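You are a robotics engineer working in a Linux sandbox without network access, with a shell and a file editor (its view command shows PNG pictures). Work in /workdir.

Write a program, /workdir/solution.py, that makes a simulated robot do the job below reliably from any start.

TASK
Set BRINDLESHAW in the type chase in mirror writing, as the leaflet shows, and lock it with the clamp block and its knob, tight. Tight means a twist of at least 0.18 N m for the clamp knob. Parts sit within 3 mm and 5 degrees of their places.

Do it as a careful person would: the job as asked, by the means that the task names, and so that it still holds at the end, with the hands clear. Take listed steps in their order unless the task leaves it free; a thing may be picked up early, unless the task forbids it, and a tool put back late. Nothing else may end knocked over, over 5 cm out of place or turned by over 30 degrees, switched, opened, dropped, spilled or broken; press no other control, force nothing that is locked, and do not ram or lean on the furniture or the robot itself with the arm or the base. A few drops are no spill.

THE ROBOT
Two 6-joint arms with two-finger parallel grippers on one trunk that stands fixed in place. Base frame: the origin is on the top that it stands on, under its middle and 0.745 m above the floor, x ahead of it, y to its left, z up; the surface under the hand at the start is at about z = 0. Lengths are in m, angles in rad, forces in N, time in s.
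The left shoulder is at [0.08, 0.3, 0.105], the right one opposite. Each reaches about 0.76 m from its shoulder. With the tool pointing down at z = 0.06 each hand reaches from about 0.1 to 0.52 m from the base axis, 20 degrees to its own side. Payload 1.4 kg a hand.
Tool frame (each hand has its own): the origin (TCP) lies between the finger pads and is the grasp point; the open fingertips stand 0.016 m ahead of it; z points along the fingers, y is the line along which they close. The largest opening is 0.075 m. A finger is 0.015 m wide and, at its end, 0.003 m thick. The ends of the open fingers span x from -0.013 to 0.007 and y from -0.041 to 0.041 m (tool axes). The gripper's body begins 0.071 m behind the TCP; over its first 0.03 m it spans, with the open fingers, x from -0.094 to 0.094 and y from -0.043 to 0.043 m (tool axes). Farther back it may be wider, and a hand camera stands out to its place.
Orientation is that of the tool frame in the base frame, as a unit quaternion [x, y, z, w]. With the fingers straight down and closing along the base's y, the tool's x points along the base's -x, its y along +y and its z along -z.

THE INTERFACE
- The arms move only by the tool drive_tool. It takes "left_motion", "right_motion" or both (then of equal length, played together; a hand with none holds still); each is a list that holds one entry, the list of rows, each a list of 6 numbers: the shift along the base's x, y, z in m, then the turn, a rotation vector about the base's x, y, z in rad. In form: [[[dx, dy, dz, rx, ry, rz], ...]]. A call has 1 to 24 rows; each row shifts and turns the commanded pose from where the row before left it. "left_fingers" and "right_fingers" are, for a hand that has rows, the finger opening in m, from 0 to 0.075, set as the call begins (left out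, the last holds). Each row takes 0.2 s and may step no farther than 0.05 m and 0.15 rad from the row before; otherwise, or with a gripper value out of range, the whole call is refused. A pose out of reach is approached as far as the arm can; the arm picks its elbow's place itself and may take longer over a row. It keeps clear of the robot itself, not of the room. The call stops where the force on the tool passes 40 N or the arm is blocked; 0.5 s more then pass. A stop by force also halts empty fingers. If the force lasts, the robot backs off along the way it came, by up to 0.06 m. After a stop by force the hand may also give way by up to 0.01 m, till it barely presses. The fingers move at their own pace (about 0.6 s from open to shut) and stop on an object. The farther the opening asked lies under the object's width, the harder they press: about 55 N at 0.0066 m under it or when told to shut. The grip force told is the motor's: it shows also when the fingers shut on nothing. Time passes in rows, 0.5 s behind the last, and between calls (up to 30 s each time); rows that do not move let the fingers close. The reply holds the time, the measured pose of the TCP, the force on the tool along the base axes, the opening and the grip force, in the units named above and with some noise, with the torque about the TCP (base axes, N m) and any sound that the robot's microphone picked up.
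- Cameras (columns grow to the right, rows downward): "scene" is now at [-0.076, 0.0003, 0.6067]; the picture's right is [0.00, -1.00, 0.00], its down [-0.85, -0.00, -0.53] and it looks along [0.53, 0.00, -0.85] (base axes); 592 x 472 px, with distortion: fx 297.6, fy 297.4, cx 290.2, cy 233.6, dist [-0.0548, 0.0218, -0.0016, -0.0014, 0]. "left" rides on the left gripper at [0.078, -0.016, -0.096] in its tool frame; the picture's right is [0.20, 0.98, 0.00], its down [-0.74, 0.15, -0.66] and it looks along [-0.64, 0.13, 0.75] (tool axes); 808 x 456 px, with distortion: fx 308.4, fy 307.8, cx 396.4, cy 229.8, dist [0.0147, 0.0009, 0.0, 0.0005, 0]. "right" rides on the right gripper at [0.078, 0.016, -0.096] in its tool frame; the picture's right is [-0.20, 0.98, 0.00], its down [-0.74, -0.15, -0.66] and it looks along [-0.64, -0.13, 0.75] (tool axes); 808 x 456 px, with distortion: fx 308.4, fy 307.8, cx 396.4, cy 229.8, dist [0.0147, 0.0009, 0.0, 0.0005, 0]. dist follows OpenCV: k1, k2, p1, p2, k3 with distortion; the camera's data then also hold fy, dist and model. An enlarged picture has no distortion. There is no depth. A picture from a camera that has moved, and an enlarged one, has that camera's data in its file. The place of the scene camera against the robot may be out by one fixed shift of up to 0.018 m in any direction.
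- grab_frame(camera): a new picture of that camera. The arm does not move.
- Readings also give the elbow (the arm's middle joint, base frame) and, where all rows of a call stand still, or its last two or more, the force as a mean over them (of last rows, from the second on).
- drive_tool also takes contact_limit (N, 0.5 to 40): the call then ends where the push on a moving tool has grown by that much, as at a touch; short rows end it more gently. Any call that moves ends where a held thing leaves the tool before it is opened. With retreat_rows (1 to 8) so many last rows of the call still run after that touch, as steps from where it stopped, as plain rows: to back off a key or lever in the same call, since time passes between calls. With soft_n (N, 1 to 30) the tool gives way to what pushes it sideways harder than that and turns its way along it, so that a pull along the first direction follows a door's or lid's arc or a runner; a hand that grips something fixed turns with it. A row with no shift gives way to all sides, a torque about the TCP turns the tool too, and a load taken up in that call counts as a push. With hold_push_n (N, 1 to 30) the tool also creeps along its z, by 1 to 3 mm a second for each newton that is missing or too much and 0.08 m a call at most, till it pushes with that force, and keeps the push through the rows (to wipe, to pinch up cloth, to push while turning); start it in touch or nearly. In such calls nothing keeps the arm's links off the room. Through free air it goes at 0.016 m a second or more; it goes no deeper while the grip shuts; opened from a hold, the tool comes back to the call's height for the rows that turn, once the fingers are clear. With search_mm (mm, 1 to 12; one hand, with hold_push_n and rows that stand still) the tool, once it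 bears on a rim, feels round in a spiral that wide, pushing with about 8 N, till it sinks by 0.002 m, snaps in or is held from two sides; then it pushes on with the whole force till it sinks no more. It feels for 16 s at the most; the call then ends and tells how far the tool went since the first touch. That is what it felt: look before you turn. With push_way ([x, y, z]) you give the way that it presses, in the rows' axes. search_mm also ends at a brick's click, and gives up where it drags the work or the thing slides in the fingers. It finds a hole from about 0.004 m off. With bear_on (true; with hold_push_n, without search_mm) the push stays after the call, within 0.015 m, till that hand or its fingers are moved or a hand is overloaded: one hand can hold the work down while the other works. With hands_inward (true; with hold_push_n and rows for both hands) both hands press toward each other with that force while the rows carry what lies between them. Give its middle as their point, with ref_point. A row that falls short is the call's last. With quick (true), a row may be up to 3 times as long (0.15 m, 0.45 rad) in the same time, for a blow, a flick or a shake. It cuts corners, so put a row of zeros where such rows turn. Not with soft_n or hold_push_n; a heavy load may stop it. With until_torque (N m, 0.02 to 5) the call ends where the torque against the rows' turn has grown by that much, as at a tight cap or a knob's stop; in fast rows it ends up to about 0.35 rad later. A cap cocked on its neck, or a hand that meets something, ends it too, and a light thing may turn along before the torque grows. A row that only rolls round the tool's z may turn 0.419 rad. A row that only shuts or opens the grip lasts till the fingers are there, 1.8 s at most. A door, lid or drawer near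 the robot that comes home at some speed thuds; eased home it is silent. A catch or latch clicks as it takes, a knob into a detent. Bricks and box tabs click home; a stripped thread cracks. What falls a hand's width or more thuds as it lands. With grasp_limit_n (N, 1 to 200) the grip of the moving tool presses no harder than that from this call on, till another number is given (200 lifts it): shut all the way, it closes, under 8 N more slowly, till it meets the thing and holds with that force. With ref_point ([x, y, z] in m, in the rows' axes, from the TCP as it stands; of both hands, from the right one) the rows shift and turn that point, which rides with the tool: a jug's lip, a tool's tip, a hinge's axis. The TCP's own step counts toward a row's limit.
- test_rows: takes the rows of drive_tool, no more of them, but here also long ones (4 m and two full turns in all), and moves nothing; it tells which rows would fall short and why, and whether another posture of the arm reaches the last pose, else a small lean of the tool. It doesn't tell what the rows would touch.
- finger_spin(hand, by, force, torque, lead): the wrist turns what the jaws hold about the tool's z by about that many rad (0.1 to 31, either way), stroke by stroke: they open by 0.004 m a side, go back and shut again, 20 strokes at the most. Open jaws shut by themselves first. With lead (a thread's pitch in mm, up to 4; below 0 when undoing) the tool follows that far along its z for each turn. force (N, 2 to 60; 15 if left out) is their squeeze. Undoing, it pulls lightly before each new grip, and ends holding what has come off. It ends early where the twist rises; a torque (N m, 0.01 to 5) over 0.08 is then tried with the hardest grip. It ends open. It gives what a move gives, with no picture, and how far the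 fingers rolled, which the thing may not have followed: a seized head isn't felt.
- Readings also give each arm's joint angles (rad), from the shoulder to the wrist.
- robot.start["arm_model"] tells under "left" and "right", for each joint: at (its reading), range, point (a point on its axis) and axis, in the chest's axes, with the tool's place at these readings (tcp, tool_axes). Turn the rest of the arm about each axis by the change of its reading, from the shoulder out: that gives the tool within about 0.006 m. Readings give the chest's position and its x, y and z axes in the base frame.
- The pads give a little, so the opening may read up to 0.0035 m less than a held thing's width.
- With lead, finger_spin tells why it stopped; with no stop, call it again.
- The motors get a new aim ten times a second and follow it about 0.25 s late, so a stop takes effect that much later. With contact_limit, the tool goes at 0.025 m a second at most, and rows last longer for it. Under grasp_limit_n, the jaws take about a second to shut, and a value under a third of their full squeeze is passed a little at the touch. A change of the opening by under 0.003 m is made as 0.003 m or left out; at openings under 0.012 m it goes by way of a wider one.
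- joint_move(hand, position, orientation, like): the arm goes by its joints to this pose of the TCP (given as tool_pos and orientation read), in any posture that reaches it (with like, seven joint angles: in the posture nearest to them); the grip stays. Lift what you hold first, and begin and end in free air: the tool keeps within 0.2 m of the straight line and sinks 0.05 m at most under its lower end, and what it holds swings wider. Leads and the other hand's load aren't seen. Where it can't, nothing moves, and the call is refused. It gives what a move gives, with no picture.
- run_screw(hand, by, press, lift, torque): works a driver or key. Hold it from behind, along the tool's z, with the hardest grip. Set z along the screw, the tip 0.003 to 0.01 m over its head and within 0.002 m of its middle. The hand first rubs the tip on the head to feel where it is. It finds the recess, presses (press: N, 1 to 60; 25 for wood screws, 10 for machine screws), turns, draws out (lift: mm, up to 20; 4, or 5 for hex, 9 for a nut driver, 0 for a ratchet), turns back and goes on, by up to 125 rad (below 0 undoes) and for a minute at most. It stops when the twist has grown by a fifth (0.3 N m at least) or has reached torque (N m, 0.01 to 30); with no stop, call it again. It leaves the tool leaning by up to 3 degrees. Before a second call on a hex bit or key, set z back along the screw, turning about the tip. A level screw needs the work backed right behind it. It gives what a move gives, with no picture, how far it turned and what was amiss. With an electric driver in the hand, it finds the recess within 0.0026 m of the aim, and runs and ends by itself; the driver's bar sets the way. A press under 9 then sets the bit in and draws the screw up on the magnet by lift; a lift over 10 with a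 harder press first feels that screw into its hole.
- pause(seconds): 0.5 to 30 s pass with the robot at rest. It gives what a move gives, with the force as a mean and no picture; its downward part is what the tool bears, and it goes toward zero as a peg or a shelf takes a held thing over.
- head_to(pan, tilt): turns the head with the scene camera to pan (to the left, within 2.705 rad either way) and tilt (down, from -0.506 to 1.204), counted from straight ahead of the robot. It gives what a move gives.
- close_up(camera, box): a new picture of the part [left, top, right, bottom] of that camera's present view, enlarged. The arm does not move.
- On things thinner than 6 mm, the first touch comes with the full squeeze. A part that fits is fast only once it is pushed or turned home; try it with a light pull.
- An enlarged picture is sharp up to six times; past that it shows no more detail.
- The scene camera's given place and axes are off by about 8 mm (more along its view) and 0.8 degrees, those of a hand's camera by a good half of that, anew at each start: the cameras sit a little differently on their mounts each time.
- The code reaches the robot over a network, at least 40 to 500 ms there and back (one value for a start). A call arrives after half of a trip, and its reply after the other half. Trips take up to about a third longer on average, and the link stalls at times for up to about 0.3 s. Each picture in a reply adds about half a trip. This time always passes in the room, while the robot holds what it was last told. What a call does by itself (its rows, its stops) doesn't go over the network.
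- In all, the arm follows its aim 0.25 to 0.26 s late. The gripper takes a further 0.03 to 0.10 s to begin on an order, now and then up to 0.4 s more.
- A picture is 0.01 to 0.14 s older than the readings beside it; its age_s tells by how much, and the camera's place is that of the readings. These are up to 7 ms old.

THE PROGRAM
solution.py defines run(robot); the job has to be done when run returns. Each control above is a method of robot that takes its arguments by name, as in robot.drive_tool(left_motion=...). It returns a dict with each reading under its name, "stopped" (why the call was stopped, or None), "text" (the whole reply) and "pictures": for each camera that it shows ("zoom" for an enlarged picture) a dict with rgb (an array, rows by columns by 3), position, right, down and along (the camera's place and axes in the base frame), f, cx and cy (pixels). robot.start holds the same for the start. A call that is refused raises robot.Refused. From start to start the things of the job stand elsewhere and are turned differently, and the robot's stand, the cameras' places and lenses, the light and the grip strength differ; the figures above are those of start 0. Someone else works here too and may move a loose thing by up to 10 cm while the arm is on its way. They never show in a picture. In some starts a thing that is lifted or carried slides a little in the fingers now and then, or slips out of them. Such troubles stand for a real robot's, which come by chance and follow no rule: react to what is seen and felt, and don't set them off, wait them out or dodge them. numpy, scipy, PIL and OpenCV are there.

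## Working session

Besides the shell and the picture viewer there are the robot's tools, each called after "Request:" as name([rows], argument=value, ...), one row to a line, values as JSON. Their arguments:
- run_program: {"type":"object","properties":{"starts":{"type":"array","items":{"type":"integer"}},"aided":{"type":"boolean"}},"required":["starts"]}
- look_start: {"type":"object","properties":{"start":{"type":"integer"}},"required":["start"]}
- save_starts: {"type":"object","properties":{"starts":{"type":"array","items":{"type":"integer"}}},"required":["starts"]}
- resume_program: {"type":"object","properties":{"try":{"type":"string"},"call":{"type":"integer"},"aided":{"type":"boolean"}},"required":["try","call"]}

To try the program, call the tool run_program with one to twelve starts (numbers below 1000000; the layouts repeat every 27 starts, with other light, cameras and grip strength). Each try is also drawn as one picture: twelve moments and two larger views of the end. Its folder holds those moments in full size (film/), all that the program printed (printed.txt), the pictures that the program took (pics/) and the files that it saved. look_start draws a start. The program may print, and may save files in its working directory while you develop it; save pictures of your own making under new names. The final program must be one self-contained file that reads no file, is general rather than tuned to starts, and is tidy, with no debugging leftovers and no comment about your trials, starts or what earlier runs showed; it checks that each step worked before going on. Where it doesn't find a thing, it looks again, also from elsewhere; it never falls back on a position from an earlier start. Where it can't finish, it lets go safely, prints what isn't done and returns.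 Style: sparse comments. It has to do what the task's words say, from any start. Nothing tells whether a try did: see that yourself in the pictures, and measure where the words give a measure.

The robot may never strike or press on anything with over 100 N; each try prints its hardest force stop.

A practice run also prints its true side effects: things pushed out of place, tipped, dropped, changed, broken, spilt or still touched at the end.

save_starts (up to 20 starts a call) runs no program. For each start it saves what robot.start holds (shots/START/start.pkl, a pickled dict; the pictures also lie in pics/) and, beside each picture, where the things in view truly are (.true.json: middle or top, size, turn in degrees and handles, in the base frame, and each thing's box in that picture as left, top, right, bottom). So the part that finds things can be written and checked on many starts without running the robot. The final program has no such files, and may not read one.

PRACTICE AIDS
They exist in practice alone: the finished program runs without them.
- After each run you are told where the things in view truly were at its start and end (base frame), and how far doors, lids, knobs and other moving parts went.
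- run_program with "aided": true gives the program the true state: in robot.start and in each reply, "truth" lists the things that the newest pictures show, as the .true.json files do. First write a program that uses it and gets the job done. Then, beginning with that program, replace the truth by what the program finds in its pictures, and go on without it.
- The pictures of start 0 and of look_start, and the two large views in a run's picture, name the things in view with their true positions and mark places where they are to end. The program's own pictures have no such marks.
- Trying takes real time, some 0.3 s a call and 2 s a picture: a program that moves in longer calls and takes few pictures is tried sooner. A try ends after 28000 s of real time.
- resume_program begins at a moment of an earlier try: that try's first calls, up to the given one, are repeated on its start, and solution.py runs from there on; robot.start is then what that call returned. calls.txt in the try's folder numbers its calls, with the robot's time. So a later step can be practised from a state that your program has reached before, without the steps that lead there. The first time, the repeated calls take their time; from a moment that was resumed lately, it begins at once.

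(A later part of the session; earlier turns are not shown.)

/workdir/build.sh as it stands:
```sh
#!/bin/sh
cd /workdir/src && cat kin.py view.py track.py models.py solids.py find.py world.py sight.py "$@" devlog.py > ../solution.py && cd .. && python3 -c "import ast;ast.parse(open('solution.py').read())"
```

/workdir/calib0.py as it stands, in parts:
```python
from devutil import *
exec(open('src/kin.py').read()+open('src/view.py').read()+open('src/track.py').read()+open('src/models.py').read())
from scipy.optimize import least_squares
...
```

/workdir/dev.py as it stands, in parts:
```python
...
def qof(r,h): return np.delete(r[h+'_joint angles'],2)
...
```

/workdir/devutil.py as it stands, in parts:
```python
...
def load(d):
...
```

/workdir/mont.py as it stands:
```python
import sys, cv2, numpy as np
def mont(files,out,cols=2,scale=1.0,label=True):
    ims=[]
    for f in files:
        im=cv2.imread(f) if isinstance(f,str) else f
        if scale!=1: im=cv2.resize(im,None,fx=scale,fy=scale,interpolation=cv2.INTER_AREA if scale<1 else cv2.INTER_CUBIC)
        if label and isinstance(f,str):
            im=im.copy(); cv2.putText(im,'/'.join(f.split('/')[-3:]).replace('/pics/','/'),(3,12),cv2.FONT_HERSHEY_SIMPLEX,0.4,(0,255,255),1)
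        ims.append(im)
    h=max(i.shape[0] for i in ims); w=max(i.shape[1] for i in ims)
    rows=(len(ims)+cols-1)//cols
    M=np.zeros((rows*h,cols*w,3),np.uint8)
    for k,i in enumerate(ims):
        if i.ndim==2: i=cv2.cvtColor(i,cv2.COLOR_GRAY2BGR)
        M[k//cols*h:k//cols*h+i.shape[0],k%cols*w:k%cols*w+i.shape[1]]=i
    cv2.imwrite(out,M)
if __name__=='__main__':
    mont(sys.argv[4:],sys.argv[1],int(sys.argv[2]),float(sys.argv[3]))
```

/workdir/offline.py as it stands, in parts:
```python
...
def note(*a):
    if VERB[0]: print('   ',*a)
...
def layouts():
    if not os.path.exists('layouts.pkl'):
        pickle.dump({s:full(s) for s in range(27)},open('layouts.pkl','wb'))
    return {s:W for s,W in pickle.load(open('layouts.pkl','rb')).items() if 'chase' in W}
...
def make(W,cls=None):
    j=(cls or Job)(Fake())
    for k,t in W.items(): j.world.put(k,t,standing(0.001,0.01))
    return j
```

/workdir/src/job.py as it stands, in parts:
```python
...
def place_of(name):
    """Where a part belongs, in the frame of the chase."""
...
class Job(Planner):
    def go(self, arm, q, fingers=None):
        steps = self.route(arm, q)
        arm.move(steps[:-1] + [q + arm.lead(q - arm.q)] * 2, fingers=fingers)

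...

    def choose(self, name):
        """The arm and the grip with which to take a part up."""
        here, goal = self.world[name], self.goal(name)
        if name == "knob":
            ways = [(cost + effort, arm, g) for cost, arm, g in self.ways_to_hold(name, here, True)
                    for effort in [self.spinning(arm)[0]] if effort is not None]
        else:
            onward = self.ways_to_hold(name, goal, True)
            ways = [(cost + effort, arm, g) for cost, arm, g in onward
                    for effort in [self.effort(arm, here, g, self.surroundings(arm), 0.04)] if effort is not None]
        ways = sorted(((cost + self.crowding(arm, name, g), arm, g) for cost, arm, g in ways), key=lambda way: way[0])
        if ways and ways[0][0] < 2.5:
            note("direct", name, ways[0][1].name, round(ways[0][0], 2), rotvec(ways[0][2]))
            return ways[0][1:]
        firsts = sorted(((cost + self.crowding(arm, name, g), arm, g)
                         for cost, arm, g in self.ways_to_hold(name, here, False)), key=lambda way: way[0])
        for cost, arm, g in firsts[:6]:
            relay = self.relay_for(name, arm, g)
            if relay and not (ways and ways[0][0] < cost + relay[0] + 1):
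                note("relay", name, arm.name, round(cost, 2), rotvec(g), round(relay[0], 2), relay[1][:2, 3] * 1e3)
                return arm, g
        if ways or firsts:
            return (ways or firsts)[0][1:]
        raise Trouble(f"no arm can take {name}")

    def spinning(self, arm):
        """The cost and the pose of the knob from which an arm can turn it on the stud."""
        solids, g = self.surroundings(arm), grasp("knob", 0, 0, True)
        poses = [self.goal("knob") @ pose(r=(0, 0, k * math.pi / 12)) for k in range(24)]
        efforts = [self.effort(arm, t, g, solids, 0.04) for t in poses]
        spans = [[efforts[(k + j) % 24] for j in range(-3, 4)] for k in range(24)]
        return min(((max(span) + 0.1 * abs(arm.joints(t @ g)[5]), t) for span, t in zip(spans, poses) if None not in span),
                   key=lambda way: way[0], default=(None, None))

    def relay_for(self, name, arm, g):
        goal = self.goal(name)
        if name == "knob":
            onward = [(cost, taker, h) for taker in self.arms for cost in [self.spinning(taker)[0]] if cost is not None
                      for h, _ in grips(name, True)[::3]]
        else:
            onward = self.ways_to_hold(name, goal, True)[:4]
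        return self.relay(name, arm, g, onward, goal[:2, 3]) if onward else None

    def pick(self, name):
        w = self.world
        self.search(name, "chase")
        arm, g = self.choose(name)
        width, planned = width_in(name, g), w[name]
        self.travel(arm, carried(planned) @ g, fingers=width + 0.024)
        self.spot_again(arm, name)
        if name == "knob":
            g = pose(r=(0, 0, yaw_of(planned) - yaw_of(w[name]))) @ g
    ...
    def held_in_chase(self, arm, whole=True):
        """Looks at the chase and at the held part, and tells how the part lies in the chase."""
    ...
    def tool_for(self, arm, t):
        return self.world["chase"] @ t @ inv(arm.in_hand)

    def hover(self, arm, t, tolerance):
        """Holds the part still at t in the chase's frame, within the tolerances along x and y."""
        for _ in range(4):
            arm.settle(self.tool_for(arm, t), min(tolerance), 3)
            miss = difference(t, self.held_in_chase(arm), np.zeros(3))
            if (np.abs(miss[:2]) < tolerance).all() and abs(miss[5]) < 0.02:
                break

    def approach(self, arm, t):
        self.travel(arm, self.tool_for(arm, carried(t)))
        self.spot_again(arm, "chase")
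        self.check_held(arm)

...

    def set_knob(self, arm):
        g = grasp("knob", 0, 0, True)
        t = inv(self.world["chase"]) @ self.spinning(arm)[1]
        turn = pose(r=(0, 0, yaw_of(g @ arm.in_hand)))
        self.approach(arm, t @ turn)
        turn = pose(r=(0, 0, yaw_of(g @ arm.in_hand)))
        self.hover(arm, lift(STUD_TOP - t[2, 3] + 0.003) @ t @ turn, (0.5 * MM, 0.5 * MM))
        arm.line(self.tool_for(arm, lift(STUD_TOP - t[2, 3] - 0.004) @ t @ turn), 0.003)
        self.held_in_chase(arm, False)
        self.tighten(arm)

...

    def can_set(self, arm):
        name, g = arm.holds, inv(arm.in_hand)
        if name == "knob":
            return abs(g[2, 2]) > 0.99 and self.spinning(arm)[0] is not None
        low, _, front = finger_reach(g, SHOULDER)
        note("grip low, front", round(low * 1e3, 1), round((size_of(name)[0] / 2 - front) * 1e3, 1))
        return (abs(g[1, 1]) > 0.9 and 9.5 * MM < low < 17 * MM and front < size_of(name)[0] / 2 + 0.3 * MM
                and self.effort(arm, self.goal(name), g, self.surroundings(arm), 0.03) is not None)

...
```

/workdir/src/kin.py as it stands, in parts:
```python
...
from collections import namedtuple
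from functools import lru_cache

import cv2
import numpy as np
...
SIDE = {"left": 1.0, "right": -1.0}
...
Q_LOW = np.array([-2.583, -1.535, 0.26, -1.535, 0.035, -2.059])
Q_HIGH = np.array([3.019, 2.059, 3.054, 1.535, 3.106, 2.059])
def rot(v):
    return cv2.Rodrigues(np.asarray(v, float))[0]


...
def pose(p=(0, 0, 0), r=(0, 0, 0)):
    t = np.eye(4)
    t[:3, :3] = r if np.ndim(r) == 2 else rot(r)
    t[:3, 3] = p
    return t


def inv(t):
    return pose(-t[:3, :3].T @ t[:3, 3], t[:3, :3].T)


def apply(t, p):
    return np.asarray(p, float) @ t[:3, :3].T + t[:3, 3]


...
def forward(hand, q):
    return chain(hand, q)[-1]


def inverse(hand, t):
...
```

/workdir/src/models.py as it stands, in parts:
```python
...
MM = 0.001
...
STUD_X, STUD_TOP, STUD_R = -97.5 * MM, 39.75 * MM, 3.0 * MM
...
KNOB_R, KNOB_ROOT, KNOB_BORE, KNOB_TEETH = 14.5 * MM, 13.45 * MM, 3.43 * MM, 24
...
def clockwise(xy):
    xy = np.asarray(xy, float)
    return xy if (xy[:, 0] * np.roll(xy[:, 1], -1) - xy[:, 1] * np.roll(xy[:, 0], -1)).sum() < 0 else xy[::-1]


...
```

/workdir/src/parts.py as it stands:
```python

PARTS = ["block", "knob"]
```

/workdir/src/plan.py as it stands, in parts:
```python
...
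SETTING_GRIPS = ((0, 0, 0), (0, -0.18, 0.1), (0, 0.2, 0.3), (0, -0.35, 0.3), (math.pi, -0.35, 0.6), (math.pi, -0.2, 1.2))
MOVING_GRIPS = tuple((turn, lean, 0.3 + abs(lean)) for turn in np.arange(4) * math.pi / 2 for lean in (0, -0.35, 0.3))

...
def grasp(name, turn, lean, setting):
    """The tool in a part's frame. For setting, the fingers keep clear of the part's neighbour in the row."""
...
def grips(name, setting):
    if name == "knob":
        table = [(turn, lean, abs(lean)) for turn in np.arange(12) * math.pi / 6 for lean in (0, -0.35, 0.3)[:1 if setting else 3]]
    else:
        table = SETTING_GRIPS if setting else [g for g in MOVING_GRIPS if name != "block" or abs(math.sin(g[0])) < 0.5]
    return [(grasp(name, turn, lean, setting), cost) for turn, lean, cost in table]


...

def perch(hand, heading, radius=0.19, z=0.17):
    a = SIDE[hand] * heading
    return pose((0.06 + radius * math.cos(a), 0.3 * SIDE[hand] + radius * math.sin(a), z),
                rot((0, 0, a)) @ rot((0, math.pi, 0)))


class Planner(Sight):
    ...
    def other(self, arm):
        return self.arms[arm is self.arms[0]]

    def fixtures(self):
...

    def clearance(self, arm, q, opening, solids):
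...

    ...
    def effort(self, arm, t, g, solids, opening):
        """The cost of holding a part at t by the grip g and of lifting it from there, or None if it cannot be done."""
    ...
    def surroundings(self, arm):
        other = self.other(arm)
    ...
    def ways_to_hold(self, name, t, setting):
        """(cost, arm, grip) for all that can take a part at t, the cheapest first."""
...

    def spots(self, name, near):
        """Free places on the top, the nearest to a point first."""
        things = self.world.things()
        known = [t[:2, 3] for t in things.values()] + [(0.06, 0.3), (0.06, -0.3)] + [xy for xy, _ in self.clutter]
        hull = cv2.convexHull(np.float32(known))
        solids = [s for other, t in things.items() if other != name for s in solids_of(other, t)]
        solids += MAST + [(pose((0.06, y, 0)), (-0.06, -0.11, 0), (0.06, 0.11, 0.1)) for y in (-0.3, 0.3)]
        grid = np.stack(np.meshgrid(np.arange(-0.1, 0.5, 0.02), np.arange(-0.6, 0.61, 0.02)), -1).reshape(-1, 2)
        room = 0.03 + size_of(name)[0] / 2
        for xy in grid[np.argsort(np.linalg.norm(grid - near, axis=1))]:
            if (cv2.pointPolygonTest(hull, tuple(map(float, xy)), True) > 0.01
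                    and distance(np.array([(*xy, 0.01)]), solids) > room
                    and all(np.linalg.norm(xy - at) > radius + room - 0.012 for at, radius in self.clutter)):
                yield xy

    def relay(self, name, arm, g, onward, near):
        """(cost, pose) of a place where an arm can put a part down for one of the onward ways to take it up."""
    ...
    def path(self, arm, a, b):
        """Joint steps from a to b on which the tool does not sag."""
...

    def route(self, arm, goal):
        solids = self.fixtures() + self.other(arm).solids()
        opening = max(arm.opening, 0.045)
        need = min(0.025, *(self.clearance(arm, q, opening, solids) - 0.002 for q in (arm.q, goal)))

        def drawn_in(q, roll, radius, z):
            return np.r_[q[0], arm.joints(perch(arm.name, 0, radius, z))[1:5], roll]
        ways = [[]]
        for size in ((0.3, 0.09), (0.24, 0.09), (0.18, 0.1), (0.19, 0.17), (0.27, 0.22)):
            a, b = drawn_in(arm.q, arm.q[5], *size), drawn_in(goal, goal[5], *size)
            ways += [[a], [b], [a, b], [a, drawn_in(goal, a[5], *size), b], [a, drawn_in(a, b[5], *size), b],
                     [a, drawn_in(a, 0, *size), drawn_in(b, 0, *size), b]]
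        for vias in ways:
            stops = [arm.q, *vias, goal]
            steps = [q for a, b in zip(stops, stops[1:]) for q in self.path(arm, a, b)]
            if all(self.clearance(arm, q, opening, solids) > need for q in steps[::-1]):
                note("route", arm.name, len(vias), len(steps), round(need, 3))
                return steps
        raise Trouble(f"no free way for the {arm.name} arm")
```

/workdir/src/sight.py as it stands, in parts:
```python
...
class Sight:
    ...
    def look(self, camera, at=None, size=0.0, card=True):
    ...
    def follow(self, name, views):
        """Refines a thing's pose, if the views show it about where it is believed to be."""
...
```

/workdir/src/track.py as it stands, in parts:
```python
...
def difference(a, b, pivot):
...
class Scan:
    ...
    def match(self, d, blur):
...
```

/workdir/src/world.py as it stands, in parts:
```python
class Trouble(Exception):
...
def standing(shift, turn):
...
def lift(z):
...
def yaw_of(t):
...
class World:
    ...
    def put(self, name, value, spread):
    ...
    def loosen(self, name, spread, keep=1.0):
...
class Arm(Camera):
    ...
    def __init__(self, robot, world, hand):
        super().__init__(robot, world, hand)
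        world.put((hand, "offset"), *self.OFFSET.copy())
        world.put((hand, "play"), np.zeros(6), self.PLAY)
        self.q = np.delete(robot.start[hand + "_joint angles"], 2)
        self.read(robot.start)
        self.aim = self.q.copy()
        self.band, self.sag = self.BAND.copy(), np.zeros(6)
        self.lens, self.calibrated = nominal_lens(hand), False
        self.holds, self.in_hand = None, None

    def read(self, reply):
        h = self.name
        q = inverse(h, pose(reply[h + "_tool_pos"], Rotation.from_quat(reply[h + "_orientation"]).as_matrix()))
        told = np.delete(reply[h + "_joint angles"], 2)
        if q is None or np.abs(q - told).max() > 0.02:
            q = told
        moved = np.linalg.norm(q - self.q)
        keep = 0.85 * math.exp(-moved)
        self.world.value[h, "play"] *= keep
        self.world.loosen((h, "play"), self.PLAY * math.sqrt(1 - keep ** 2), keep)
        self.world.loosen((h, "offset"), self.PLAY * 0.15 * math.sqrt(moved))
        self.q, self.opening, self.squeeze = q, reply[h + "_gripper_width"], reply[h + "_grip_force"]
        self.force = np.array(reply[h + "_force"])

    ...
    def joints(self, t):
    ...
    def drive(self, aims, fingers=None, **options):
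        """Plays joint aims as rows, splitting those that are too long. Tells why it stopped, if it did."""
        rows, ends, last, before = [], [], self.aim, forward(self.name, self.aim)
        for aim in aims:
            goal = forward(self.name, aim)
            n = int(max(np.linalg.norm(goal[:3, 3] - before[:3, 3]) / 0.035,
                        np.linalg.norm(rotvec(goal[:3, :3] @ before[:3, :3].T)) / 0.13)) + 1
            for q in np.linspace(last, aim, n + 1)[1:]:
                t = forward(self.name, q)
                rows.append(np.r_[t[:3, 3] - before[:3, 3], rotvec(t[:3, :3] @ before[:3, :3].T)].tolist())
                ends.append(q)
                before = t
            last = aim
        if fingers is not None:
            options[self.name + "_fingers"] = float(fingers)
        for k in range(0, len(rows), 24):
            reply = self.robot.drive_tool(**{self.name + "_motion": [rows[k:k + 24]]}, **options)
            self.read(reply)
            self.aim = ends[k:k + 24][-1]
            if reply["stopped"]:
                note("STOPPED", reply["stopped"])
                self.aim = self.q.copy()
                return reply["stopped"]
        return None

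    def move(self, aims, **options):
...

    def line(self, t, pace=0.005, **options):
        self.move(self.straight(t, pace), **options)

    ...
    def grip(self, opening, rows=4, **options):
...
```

View /workdir/runs/013_start17/film.png

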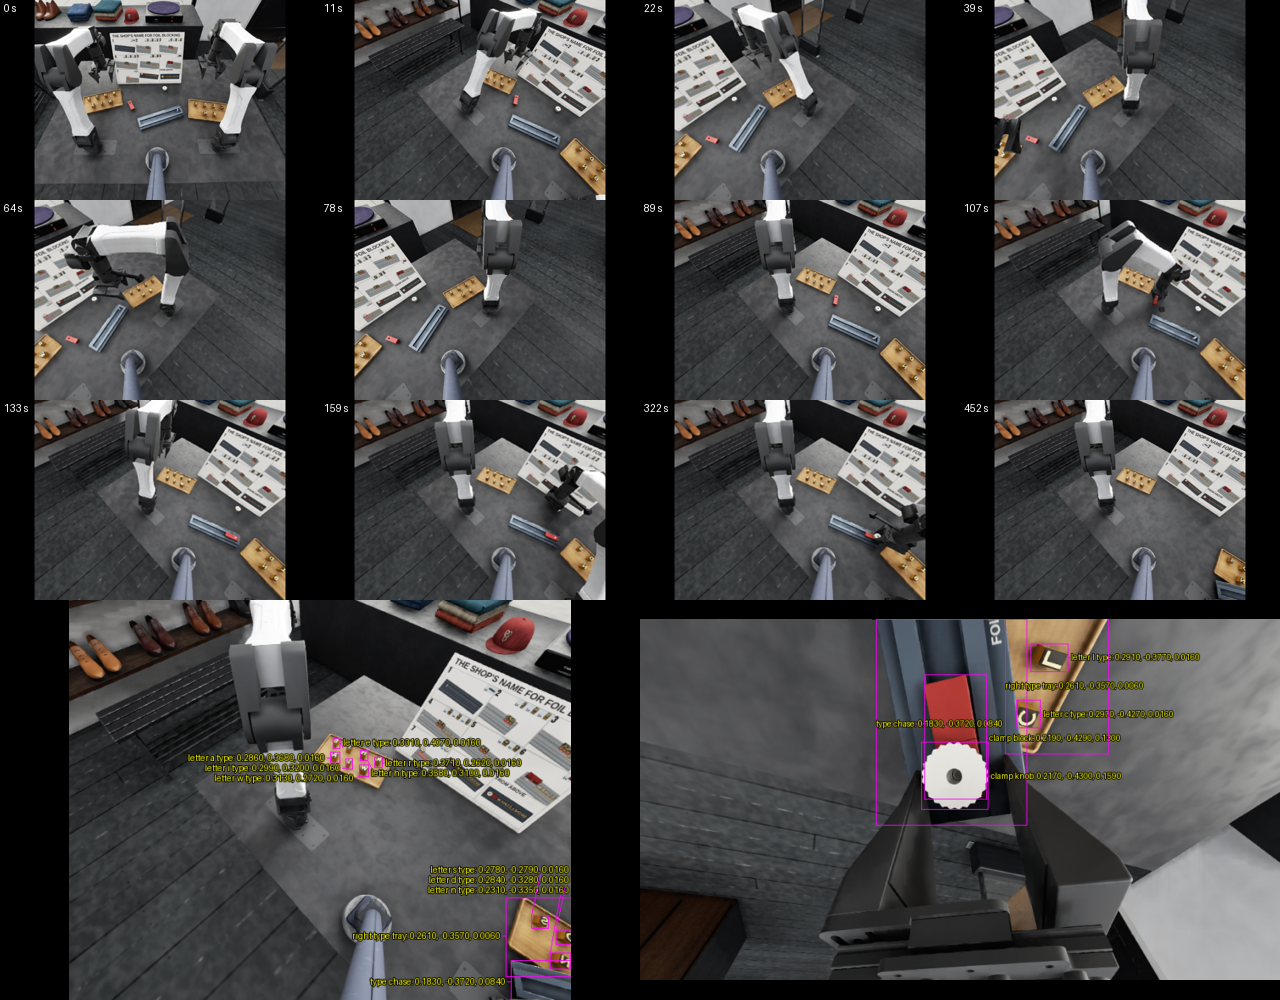

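```bash
cd /workdir; grep settle runs/013_start1/notes.txt | awk '$1>112' | head -20; python3 - <<'E'
exec(open('dev.py').read())
for n,name,args,r in load('runs/013_start1'):
    if 114<=n<=122 and name=='drive_tool':
        t=r['text'].split('\n'); print(n,len(args.get('right_motion',[[]])[0]),r['stopped'],r['right_tool_pos'],r['right_joint angles'],[x for x in t if not re.match(r'(t:|left_|right_|chest|head)',x)], [k for k in r if not re.match(r'(t$|left_|right_|chest|head|text|truth|stopped|pictures)',k)])
E
```

```text
120 settle [ 23.7 -29.4  -7.7] [ 8.0 -2.6 -8.0  8.0 -8.0 -8.0]
121 settle [ 22.6 -28.5  -9.6] [ 8.0 -6.2 -8.0  8.0 -8.0 -8.0]
123 settle [ 23.0 -27.0  -4.7] [ 8.0 -4.6 -8.0  8.0 -1.1 -8.0]
124 settle [ 20.7 -25.9  -4.2] [ 8.0 -2.7 -8.0  8.0 -4.8 -8.0]
126 settle [ 19.6 -24.8  -3.5] [ 8.0 -1.1 -8.0  8.0 -6.0 -8.0]
127 settle [ 20.3 -23.2   0.1] [ 8.0  2.2 -4.3  6.8 -3.7 -8.0]
135 settle [ 17.8 -23.0  -0.6] [ 8.0  5.4 -8.0  8.0  0.8 -8.0]
136 settle [ 17.0 -21.7  -0.9] [ 8.0  0.2 -3.9  2.7  1.7 -8.0]
138 settle [ 16.2 -21.1   0.1] [ 8.0  3.8 -6.6  4.2 -1.6 -8.0]
139 settle [ 15.2 -20.1  -3.7] [ 8.0 -7.6 -4.2  3.7 -5.1 -8.0]
141 settle [ 15.2 -20.1   1.0] [ 8.0  8.0 -8.0  6.3  5.9 -8.0]
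142 settle [ 15.5 -19.7   0.9] [ 8.0  7.3 -8.0  4.1 -2.2 -8.0]
152 settle [ 20.0 -25.4  -1.8] [ 8.0  8.0 -8.0 -8.0 -0.3  8.0]
153 settle [ 18.7 -24.0  -2.9] [ 8.0  8.0 -8.0 -2.6  6.3  8.0]
154 settle [ 20.7 -23.1  -2.0] [ 8.0  8.0 -8.0 -4.9  3.2  8.0]
157 settle [ 19.1 -19.7  -2.4] [ 8.0  8.0 -8.0 -1.1  4.5  0.5]
158 settle [ 19.6 -20.5  -2.7] [ 8.0  8.0 -8.0  0.1 -0.2  3.7]
159 settle [ 20.3 -20.4  -2.8] [ 8.0  8.0 -8.0  1.7  1.3  5.3]
162 settle [ 19.2 -20.0  -2.7] [ 8.0  8.0 -8.0 -2.0 -1.4  0.1]
163 settle [ 19.6 -18.4  -2.4] [ 8.0  8.0 -8.0 -1.7  0.2  2.2]
115 0 None [0.1907, -0.4636, 0.1602] [-0.941, 0.005, 0.0, 1.7, 1.518, 1.557, 0.157] ["left joints allow a turn about the tool's z of: [1.571, -2.793]"] ["left joints allow a turn about the tool's z of"]
116 0 None [0.1907, -0.4635, 0.1602] [-0.941, 0.003, 0.0, 1.7, 1.518, 1.557, 0.157] ["left joints allow a turn about the tool's z of: [1.047, -1.047]"] ["left joints allow a turn about the tool's z of"]
117 24 None [0.3978, -0.148, 0.0884] [0.531, 0.518, 0.0, 1.319, 1.368, 1.571, -1.131] ["right joints allow a turn about the tool's z of: [3.316, -0.873]"] ["right joints allow a turn about the tool's z of"]
118 7 None [0.3428, -0.0197, 0.0632] [0.892, 0.585, 0.0, 1.316, 1.302, 1.576, -1.429] ["right joints allow a turn about the tool's z of: [3.665, -0.524]"] ["right joints allow a turn about the tool's z of"]
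120 7 None [0.3426, -0.0186, 0.0292] [0.888, 0.602, 0.0, 1.422, 1.175, 1.56, -1.44] ["right joints allow a turn about the tool's z of: [3.665, -0.524]"] ["right joints allow a turn about the tool's z of"]
121 7 None [0.3416, -0.0179, 0.0273] [0.892, 0.606, 0.0, 1.424, 1.171, 1.562, -1.44] ["right joints allow a turn about the tool's z of: [3.665, -0.524]"] ["right joints allow a turn about the tool's z of"]
```

```bash
cd /workdir; cat > an21.py <<'E'
exec(open('dev.py').read())
d=sys.argv[1]; thr=float(sys.argv[2]) if len(sys.argv)>2 else 0
C={}; t0=0
for n,name,args,r in load(d):
    if name=='start':
        for h in SIDE: C[h]=pose(r[h+'_tool_pos'],Rotation.from_quat(r[h+'_orientation']).as_matrix())
    if name=='drive_tool':
        for h in SIDE:
            if h+'_motion' in args:
                rows=args[h+'_motion'][0]
                for row in rows: C[h]=pose(C[h][:3,3]+row[:3],rot(row[3:])@C[h][:3,:3])
                T=pose(r[h+'_tool_pos'],Rotation.from_quat(r[h+'_orientation']).as_matrix())
                q=inverse(h,C[h]); e=(T-C[h])[:3,3]*1e3
                if np.linalg.norm(e)>thr: print(n,h,len(rows),'dt %.1f'%(r['t']-t0),e.round(1),((qof(r,h)-q)*1e3).round() if q is not None else None,qof(r,h).round(2),r['stopped'],[x for x in r['text'].split('\n') if not re.match(r'(t:|left_|right_|chest|head|left j|right j)',x)])
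    if 't' in r: t0=r['t']
E
python3 an21.py runs/013_start1 | grep right | head -24
```

```text
23 right 14 dt 3.6 [ 3.8 -2.2 -1.8] [  9.   7.  -1. -13.   6.  17.] [-0.89 -0.14  1.77  1.46  1.55  0.01] None []
39 right 2 dt 1.1 [ 0.7  2.2 -3.2] [  8.  -8.  19. -12.  -0.  11.] [-0.89 -0.14  1.77  1.46  1.56  0.  ] None []
43 right 13 dt 5.5 [ 3.1 -0.2 -2.4] [ -2.  -4.   8. -20.  -3.  -4.] [-0.09 -0.12  1.8   1.52  1.58  0.01] None []
48 right 13 dt 6.2 [ 24.  -28.2  -9. ] [-203.   10.   28.  -30.    5.   -6.] [ 0.52 -0.13  1.8   1.53  1.57  0.01] None ['right hand out of reach, approached as far as the arm can: row 10 (row 10: joint 4 at its end (1 is at the shoulder); short by 0.012 m and 0.07 rad)']
56 right 24 dt 10.7 [ 22.4 -28.6  -8. ] [-28. 137. -91. -39.   5. 160.] [-0.94 -0.01  1.69  1.52  1.56  0.15] None []
72 right 4 dt 4.3 [ 26.  -32.3  -7.1] [ -35.  153. -114.  -34.   -1.  175.] [-0.94  0.01  1.69  1.52  1.57  0.16] None []
83 right 5 dt 2.1 [ 23.5 -33.1  -8.2] [ -42.  152. -106.  -38.    3.  168.] [-0.94  0.01  1.7   1.52  1.56  0.16] None []
117 right 24 dt 5.5 [ 20.  -31.3  -5.8] [-101.   35.  -31.   -7.   11.  110.] [ 0.53  0.52  1.32  1.37  1.57 -1.13] None []
118 right 7 dt 2.1 [ 20.5 -32.2  -7.8] [-87. -10.  50. -35.   9. 124.] [ 0.89  0.58  1.32  1.3   1.58 -1.43] None []
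120 right 7 dt 2.8 [ 24.3 -27.9  -2.3] [-91.  -7.  21. -23.   2. 100.] [ 0.89  0.6   1.42  1.18  1.56 -1.44] None []
121 right 7 dt 2.1 [ 24.4 -28.2  -5. ] [-90.  -2.  25. -31.   6. 104.] [ 0.89  0.61  1.42  1.17  1.56 -1.44] None []
123 right 7 dt 2.5 [ 26.1 -28.5  -1.9] [-94.  -1.  11. -16.   2. 104.] [ 0.89  0.61  1.4   1.19  1.55 -1.44] None []
124 right 7 dt 2.1 [ 24.7 -28.5  -2.8] [-92.   0.  13. -15.   5. 107.] [ 0.9   0.61  1.4   1.2   1.55 -1.44] None []
126 right 7 dt 2.5 [ 24.6 -28.6  -3.2] [-88.  -3.  20. -19.   8. 109.] [ 0.9   0.6   1.4   1.2   1.55 -1.45] None []
127 right 7 dt 2.1 [ 26.1 -28.2  -0.5] [-92.  -5.  11. -15.   6. 107.] [ 0.9   0.6   1.39  1.2   1.55 -1.45] None []
129 right 10 dt 3.2 [ 25.  -29.3  -3.3] [-89.   0.  15. -18.  13. 123.] [ 0.9   0.62  1.44  1.14  1.55 -1.45] None []
130 right 5 dt 1.9 [ 25.4 -29.1  -3.6] [-89.   0.  15. -20.  15. 120.] [ 0.9   0.62  1.44  1.14  1.55 -1.45] None []
131 right 4 dt 1.5 [ 25.3 -29.1  -3.7] [-89.   2.  15. -20.  15. 120.] [ 0.9   0.62  1.44  1.14  1.55 -1.45] None []
132 right 9 dt 2.5 [ 20.7 -29.2 -16.4] [-83.  22.  36. -31.  12. 102.] [ 0.84  0.6   1.25  1.36  1.55 -1.36] None []
133 right 5 dt 2.6 [ 23.9 -29.6 -12.3] [-85.  13.  33. -29.  17. 120.] [ 0.91  0.59  1.28  1.33  1.55 -1.44] None []
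135 right 7 dt 2.6 [ 25.6 -28.5  -1.3] [-93.  -8.  18. -20.   6. 106.] [ 0.91  0.6   1.4   1.21  1.54 -1.44] None []
136 right 7 dt 2.1 [ 24.8 -27.7  -1.2] [-91.  -4.  14. -15.   4. 106.] [ 0.91  0.6   1.39  1.22  1.54 -1.45] None []
138 right 7 dt 2.6 [ 24.8 -28.   -0.6] [-89.  -9.  20. -17.   8. 110.] [ 0.92  0.6   1.4   1.21  1.54 -1.44] None []
139 right 7 dt 2.1 [ 24.4 -27.9  -4.1] [-86.  -1.  22. -21.  10. 110.] [ 0.92  0.61  1.4   1.21  1.55 -1.45] None []
```

```bash
cd /workdir; python3 - <<'E'
exec(open('dev.py').read())
for n,name,args,r in load('runs/013_start17'):
    if n>=121:
        for t in r.get('truth') or []:
            if 'knob' in t['name'] or (n==125 and 'block' in t['name']): print(n,{k:v for k,v in t.items() if k not in('box',)})
E
ls runs/013_start17/*.jpg | tail -12; python3 mont.py v/a.png 3 0.6 $(ls runs/013_start17/pics/*.png | tail -6)
```

```text
121 {'name': 'clamp knob', 'centre': [0.246, -0.113, 0.054], 'size': [0.029, 0.029, 0.018], 'yaw': -41.0, 'tilt': 0, 'foot_top_z': [0.045, 0.063]}
122 {'name': 'clamp knob', 'centre': [0.247, -0.112, 0.048], 'size': [0.029, 0.029, 0.018], 'yaw': -41.0, 'tilt': 0, 'foot_top_z': [0.039, 0.057]}
123 {'name': 'clamp knob', 'centre': [0.247, -0.112, 0.048], 'size': [0.029, 0.029, 0.018], 'yaw': -41.0, 'tilt': 0, 'foot_top_z': [0.039, 0.057]}
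124 {'name': 'clamp knob', 'centre': [0.247, -0.112, 0.048], 'size': [0.029, 0.029, 0.018], 'yaw': -140.0, 'tilt': 0, 'foot_top_z': [0.039, 0.057]}
125 {'name': 'clamp block', 'centre': [0.242, -0.098, 0.023], 'size': [0.06, 0.021, 0.021], 'yaw': 109.0, 'tilt': 0, 'foot_top_z': [0.012, 0.033]}
125 {'name': 'clamp knob', 'centre': [0.247, -0.112, 0.048], 'size': [0.029, 0.029, 0.018], 'yaw': -140.0, 'tilt': 0, 'foot_top_z': [0.039, 0.057]}
126 {'name': 'clamp knob', 'centre': [0.248, -0.112, 0.048], 'size': [0.029, 0.029, 0.018], 'yaw': -145.0, 'tilt': 0, 'foot_top_z': [0.039, 0.057]}
127 {'name': 'clamp knob', 'centre': [0.248, -0.112, 0.048], 'size': [0.029, 0.029, 0.018], 'yaw': -145.0, 'tilt': 0, 'foot_top_z': [0.039, 0.057]}
128 {'name': 'clamp knob', 'centre': [0.25, -0.112, 0.048], 'size': [0.029, 0.029, 0.018], 'yaw': -146.0, 'tilt': 0, 'foot_top_z': [0.039, 0.057]}
129 {'name': 'clamp knob', 'centre': [0.25, -0.112, 0.048], 'size': [0.029, 0.029, 0.018], 'yaw': -146.0, 'tilt': 0, 'foot_top_z': [0.039, 0.057]}
130 {'name': 'clamp knob', 'centre': [0.25, -0.112, 0.048], 'size': [0.029, 0.029, 0.018], 'yaw': -147.0, 'tilt': 0, 'foot_top_z': [0.039, 0.057]}
131 {'name': 'clamp knob', 'centre': [0.25, -0.112, 0.048], 'size': [0.029, 0.029, 0.018], 'yaw': -147.0, 'tilt': 0, 'foot_top_z': [0.039, 0.057]}
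132 {'name': 'clamp knob', 'centre': [0.251, -0.111, 0.048], 'size': [0.029, 0.029, 0.018], 'yaw': -147.0, 'tilt': 0, 'foot_top_z': [0.039, 0.057]}
133 {'name': 'clamp knob', 'centre': [0.251, -0.111, 0.048], 'size': [0.029, 0.029, 0.018], 'yaw': -147.0, 'tilt': 0, 'foot_top_z': [0.039, 0.057]}
134 {'name': 'clamp knob', 'centre': [0.242, -0.109, 0.067], 'size': [0.029, 0.029, 0.018], 'yaw': -150.0, 'tilt': 6, 'foot_top_z': [0.056, 0.078]}
135 {'name': 'clamp knob', 'centre': [0.258, -0.388, 0.14], 'size': [0.029, 0.029, 0.018], 'yaw': -137.0, 'tilt': 26, 'foot_top_z': [0.125, 0.156]}
136 {'name': 'clamp knob', 'centre': [0.217, -0.43, 0.159], 'size': [0.029, 0.029, 0.018], 'yaw': -134.0, 'tilt': 32, 'foot_top_z': [0.143, 0.175]}
runs/013_start17/fit_0105_knob_0.jpg
runs/013_start17/fit_0108_knob_0.jpg
runs/013_start17/fit_0110_knob_0.jpg
runs/013_start17/fit_0114_knob_0.jpg
runs/013_start17/fit_0117_chase_0.jpg
runs/013_start17/fit_0117_chase_1.jpg
runs/013_start17/fit_0118_knob_0.jpg
runs/013_start17/fit_0120_knob_0.jpg
runs/013_start17/fit_0121_chase_0.jpg
runs/013_start17/fit_0121_chase_1.jpg
runs/013_start17/fit_0123_chase_0.jpg
runs/013_start17/fit_0123_knob_0.jpg
```

View /workdir/v/a.png

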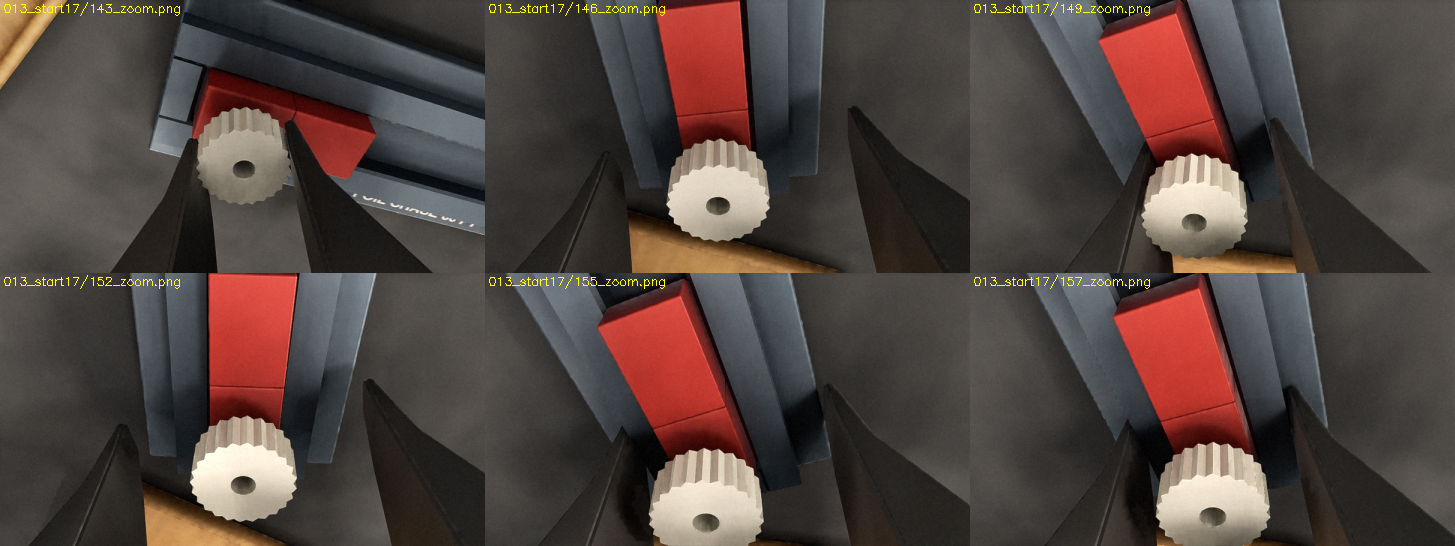

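```bash
cd /workdir; cp -r src src_v1; python3 - <<'E'
s=open('src/world.py').read()
s=s.replace('''        self.aim = self.q.copy()
        self.band, self.sag''','''        self.aim, self.aim_known = self.q.copy(), False
        self.band, self.sag''')
s=s.replace('''        self.force = np.array(reply[h + "_force"])''','''        self.force, self.twist = np.array(reply[h + "_force"]), reply[h + "_ft_torque"][2]''')
s=s.replace('''        for aim in aims:
            goal = forward(self.name, aim)''','''        for aim in np.clip(aims, Q_LOW + 0.015, Q_HIGH - 0.015):
            goal = forward(self.name, aim)''')
s=s.replace('''            if reply["stopped"]:
                note("STOPPED", reply["stopped"])
                self.aim = self.q.copy()
                return reply["stopped"]
        return None
''','''            stop = reply["stopped"] or next((key for key in reply if "out of reach" in key), None)
            if not stop and np.abs(self.aim - self.q).max() > 0.12:
                stop = "the arm did not follow"
            if stop:
                note("STOPPED", stop, (self.aim - self.q) * 1e3)
                self.aim, self.aim_known = self.q.copy(), False
                return stop
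        return None

    def reset_aim(self):
        """Rows are relative; in free air this ties them to a known pose again."""
        if not self.aim_known:
            aim = np.clip(self.q, Q_LOW + 0.03, Q_HIGH - 0.03)
            t = forward(self.name, aim)
            try:
                self.read(self.robot.joint_move(hand=self.name, position=t[:3, 3].tolist(), like=np.insert(aim, 2, 0).tolist(),
                                                orientation=Rotation.from_matrix(t[:3, :3]).as_quat().tolist()))
                self.aim, self.aim_known = aim, True
                note("reset aim", (self.q - aim) * 1e3)
            except self.robot.Refused as e:
                note("RESET REFUSED", str(e))
''')
open('src/world.py','w').write(s)

s=open('src/plan.py').read()
s=s.replace("radius=0.19, z=0.17","radius=0.2, z=0.155")
a=s.index("    def route(self, arm, goal):")
s=s[:a]+'''    def route(self, arm, goal):
        """Joint steps to the goal: straight if that is free, otherwise by two trees that grow from both ends."""
        solids = self.fixtures() + self.other(arm).solids()
        opening = max(arm.opening, 0.045)
        need = min(0.025, *(self.clearance(arm, q, opening, solids) - 0.002 for q in (arm.q, goal)))

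        def free_steps(a, b):
            return list(takewhile(lambda q: self.clearance(arm, q, opening, solids) > need, self.path(arm, a, b)))

        def joined(a, b):
            return len(free_steps(a, b)) == len(self.path(arm, a, b))
        rng, ways = np.random.default_rng(0), [[[arm.q]], [[goal]]]
        stops = [arm.q, goal] if joined(arm.q, goal) else None
        for k in range(300):
            if stops:
                break
            q = inverse(arm.name, perch(arm.name, 0, rng.uniform(0.12, 0.33), rng.uniform(0.075, 0.16)))
            q[0] = rng.uniform(min(arm.q[0], goal[0]) - 0.6, max(arm.q[0], goal[0]) + 0.6)
            q[5] = rng.uniform(-1.9, 1.9)
            if (q < Q_LOW + 0.06).any() or (q > Q_HIGH - 0.06).any():
                continue
            ends = []
            for tree in ways[::1 - 2 * (k % 2)]:
                way = min(tree, key=lambda way: np.linalg.norm((way[-1] - q) * (1, 1, 1, 1, 1, 0.4)))
                steps = free_steps(way[-1], q)
                if not steps:
                    break
                tree.append(way + steps[-1:])
                ends.append(tree[-1])
                if len(ends) == 2 and np.abs(steps[-1] - q).max() < 1e-3:
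                    first, second = ends[::1 - 2 * (k % 2)]
                    stops = first + second[-2::-1]
                q = steps[-1]
        if not stops:
            raise Trouble(f"no free way for the {arm.name} arm")
        steps, k = [], 0
        while k < len(stops) - 1:
            j = next(j for j in range(len(stops) - 1, k, -1) if j == k + 1 or joined(stops[k], stops[j]))
            steps, k = steps + self.path(arm, stops[k], stops[j]), j
        note("route", arm.name, len(stops) - 2, len(steps), round(need, 3))
        return steps
'''
s=s.replace('''for lean in (0, -0.35, 0.3)[:1 if setting else 3]]''','''for lean in KNOB_LEANS]''')
s=s.replace('''MOVING_GRIPS =''','''KNOB_LEANS = (0, -0.3, 0.3)
MOVING_GRIPS =''')
s=s.replace('''    def spots(self, name, near):''','''    def arc(self, arm, at, g):
        """(cost, first, last): the headings between which an arm can best turn the knob at a place, clockwise."""
        solids, step, best = self.surroundings(arm), math.pi / 18, None
        efforts = [self.effort(arm, pose(at, (0, 0, -k * step)), g, solids, 0.045) for k in range(36)]
        for k in range(36):
            span = list(takewhile(lambda effort: effort is not None, (efforts[(k + j) % 36] for j in range(14))))
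            for n in range(4, len(span) + 1):
                way = max(span[:n]) + 2.5 / (n - 1), -k * step, -(k + n - 1) * step
                best = min(best or way, way)
        return best

    def spots(self, name, near):''')
open('src/plan.py','w').write(s)
s=open('src/kin.py').read()
s=s.replace("from functools import lru_cache\n","from functools import lru_cache\nfrom itertools import takewhile\n")
open('src/kin.py','w').write(s)
E
cat > an20.py <<'E'
exec(open('offline.py').read())
for s,W in layouts().items():
    j=make(W); line=f'{s:2d} stud {j.goal("knob")[:2,3]} '
    for arm in j.arms:
        for lean in KNOB_LEANS:
            a=j.arc(arm,j.goal('knob')[:3,3],grasp('knob',0,lean,True))
            if a: line+=f' {arm.name[0]}{lean}: {a[0]:.2f}/{a[1]-a[2]:.1f}'
    print(line)
for z in (0.17,0.155,0.14): print(inverse('left',perch('left',0,0.2,z)))
E
time OMP_NUM_THREADS=1 python3 an20.py
```

```text
 0 stud [0.168 0.214]  l0: 0.81/0.9 l-0.3: 1.08/0.7 l0.3: 1.04/1.0
 1 stud [ 0.134 -0.093]  l0: 0.40/2.3 l-0.3: 0.23/1.9 l0.3: 0.93/0.7 r0: 0.19/2.3 r-0.3: 0.20/2.3 r0.3: 0.31/1.4
 2 stud [ 0.279 -0.308]  r0: 0.19/2.3 r-0.3: 0.25/2.3 r0.3: 0.31/1.4
 3 stud [ 0.145 -0.057]  l0: 0.19/2.3 l-0.3: 0.21/2.1 l0.3: 0.65/0.7 r0: 0.19/2.3 r-0.3: 0.19/2.3 r0.3: 0.36/1.2
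 4 stud [0.185 0.13 ]  l0: 0.19/2.3 l-0.3: 0.42/1.0 l0.3: 0.28/1.6 r0: 1.13/0.9 r-0.3: 0.19/2.3 r0.3: 1.37/0.7
 5 stud [0.237 0.193]  l0: 0.19/2.3 l-0.3: 0.42/1.0 l0.3: 0.29/1.6
 6 stud [ 0.288 -0.045]  l0: 0.62/2.3 l-0.3: 0.19/2.3 l0.3: 0.95/0.5 r0: 0.19/2.3 r-0.3: 0.19/2.3 r0.3: 0.58/0.9
 7 stud [0.229 0.308]  l0: 0.37/1.2 l-0.3: 0.56/0.9 l0.3: 0.26/2.3
 8 stud [0.222 0.024]  l0: 0.19/2.3 l-0.3: 0.19/2.3 l0.3: 0.55/1.0 r0: 0.19/2.3 r-0.3: 0.19/2.3 r0.3: 0.62/0.7
 9 stud [ 0.422 -0.016]  l-0.3: 0.31/1.4 r0: 1.70/0.5 r-0.3: 0.19/2.3 r0.3: 1.45/0.5
11 stud [ 0.227 -0.286]  r0: 0.42/1.0 r-0.3: 0.62/0.7 r0.3: 0.32/1.4
12 stud [0.198 0.259]  l0: 0.62/0.7 l-0.3: 0.88/0.7 l0.3: 0.82/0.9
13 stud [0.076 0.126]  l0: 0.48/1.0 l-0.3: 0.62/0.9 l0.3: 0.28/1.6 r0: 0.79/0.9 r-0.3: 0.31/1.4 r0.3: 1.08/0.5
14 stud [ 0.281 -0.13 ]  l-0.3: 0.38/1.2 r0: 0.19/2.3 r-0.3: 0.19/2.3 r0.3: 0.42/1.0
15 stud [0.168 0.171]  l0: 0.42/1.0 l-0.3: 0.53/0.9 l0.3: 0.31/2.3 r-0.3: 0.38/1.2
16 stud [ 0.236 -0.081]  l0: 0.72/1.4 l-0.3: 0.19/2.3 l0.3: 1.06/0.5 r0: 0.19/2.3 r-0.3: 0.19/2.3 r0.3: 0.42/1.0
17 stud [ 0.248 -0.113]  l0: 1.23/0.7 l-0.3: 0.19/2.3 l0.3: 1.57/0.5 r0: 0.19/2.3 r-0.3: 0.19/2.3 r0.3: 0.42/1.0
18 stud [ 0.3   -0.299]  r0: 0.19/2.3 r-0.3: 0.19/2.3 r0.3: 0.34/1.4
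19 stud [ 0.298 -0.165]  r0: 0.19/2.3 r-0.3: 0.19/2.3 r0.3: 0.40/1.2
[-0.    -0.093  1.735  1.499  1.571 -0.   ]
[-0.    -0.101  1.803  1.44   1.571 -0.   ]
[-0.    -0.106  1.866  1.381  1.571 -0.   ]
real	0m6.168s
user	0m5.757s
sys	0m0.364s
```

```bash
cd /workdir; python3 - <<'E'
s=open('src/world.py').read()
s=s.replace('''    def line(self, t, pace''','''    def along(self, poses):
        """Joint aims through a series of tool poses."""
        qs = np.array([self.joints(t) for t in poses])
        ways = np.gradient(qs, axis=0)
        aims = qs + self.sag + self.band * np.tanh(ways / 0.002)
        return [*aims, aims[-1]]

    def line(self, t, pace''')
open('src/world.py','w').write(s)

s=open('src/job.py').read()
s=s.replace('''        steps = self.route(arm, q)
''','''        arm.reset_aim()
        steps = self.route(arm, q)
''')
a,b=s.index("    def choose(self, name):"),s.index("        ways = sorted(((cost + self.crowding")
s=s[:a]+'''    def ways_to_set(self, name):
        """(cost, arm, grip) for all that can put a part in its place, the cheapest first."""
        if name != "knob":
            return self.ways_to_hold(name, self.goal(name), True)
        arcs = [(arm, lean, self.arc(arm, self.goal(name)[:3, 3], grasp(name, 0, lean, True)))
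                for arm in self.arms for lean in KNOB_LEANS]
        return sorted(((arc[0] + abs(lean) + 0.1 * (k % 3 > 0), arm, grasp(name, k * math.pi / 6, lean, True))
                       for arm, lean, arc in arcs if arc for k in range(12)), key=lambda way: way[0])

    def choose(self, name):
        """The arm and the grip with which to take a part up."""
        here = self.world[name]
        ways = [(cost + effort, arm, g) for cost, arm, g in self.ways_to_set(name)
                for effort in [self.effort(arm, here, g, self.surroundings(arm), 0.04)] if effort is not None]
'''+s[b:]
a,b=s.index("    def spinning(self, arm):"),s.index("    def pick(self, name):")
s=s[:a]+'''    def relay_for(self, name, arm, g):
        onward = self.ways_to_set(name)[:4]
        return self.relay(name, arm, g, onward, self.goal(name)[:2, 3]) if onward else None

'''+s[b:]
a,b=s.index("    def set_knob(self, arm):"),s.index("    def can_set(self, arm):")
s=s[:a]+'''    def knob_arc(self, arm):
        g = inv(arm.in_hand)
        return self.arc(arm, self.goal("knob")[:3, 3], pose(r=(0, 0, -yaw_of(g))) @ g)

    def set_knob(self, arm):
        _, first, last = self.knob_arc(arm)

        def on_stud(height):
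            return pose((STUD_X, 0, STUD_TOP + height), (0, 0, first - yaw_of(inv(arm.in_hand)) - yaw_of(self.world["chase"])))
        self.approach(arm, on_stud(0))
        self.hover(arm, on_stud(0.003), (0.5 * MM, 0.5 * MM))
        arm.line(self.tool_for(arm, on_stud(-0.004)), 0.003)
        self.held_in_chase(arm, False)
        self.tighten(arm, first, last)

    def tighten(self, arm, first, last):
        w = self.world
        g = inv(arm.in_hand)
        g = pose(r=(0, 0, -yaw_of(g))) @ g
        w.put("knob", arm.tool @ arm.in_hand, standing(0.002, 0.1) + (0, 0, 0.001, 0, 0, 0))
        arm.holds = None

        def sweep(a, b, z=0.0, step=0.11):
            return arm.along([pose(w["knob"][:3, 3] + (0, 0, z), (0, 0, yaw)) @ g
                              for yaw in np.linspace(a, b, int(abs(a - b) / step) + 2)])

        def regrip(force):
            arm.grip(2 * KNOB_R + 0.014, 2)
            now = yaw_of(arm.tool)
            now = first + (now - first + math.pi + (first - last) / 2) % (2 * math.pi) - math.pi - (first - last) / 2
            arm.move(sweep(now, first))
            if not arm.aim_known:
                arm.line(lift(0.02) @ arm.tool, 0.01)
                arm.reset_aim()
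                arm.line(pose(w["knob"][:3, 3], (0, 0, first)) @ g)
            w.loosen("knob", [0.001, 0.001, 0.001, 0, 0, 0.1])
            ok = self.follow("knob", [self.look(arm, apply(w["knob"], (0, 0, 0.015)), 0.04)])
            wanted = pose(w["knob"][:3, 3], (0, 0, first)) @ g
            note("knob", ok, w["knob"][:3, 3] * 1e3, "miss", difference(wanted, arm.tool, np.zeros(3)) * U)
            if np.linalg.norm((wanted - arm.tool)[:3, 3]) > 2 * MM:
                arm.line(wanted)
            arm.grip(0, 6, grasp_limit_n=force)
            note("closed", arm.opening, arm.squeeze, arm.force, arm.twist)

        def state():
            return [(t["yaw"], t["centre"]) for n, t in LOG.truth.items() if "knob" in n or "chase" in n]
        for stroke in range(40):
            stop = arm.drive(sweep(first, last, -0.002 * (stroke == 0)), until_torque=0.15)
            note("stroke", stroke, stop, round(yaw_of(arm.tool) - last, 2), arm.force, arm.twist, state())
            regrip(12)
            if stop:
                note(state())
                if stroke > 3:
                    break
        arm.grip(0, 4, grasp_limit_n=200)
        for k in range(14):
            arm.move(sweep(first - 0.02 * k, first - 0.02 * (k + 1))[-1:] * 3)
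            note("final", k, round(yaw_of(arm.tool) - first, 3), arm.force, arm.twist, (arm.aim - arm.q) * 1e3, state())
            if abs(arm.twist) > 0.6:
                break
        arm.grip(2 * KNOB_R + 0.014, 4)
        self.row["knob"] = place_of("knob")
        arm.line(lift(0.04) @ arm.tool, 0.01)

'''+s[b:]
s=s.replace('''            return abs(g[2, 2]) > 0.99 and self.spinning(arm)[0] is not None''','''            return abs(g[2, 1]) < 0.1 and self.knob_arc(arm) is not None''')
open('src/job.py','w').write(s)
E
./build.sh plan.py job.py parts.py
```

```text
(no output)
```

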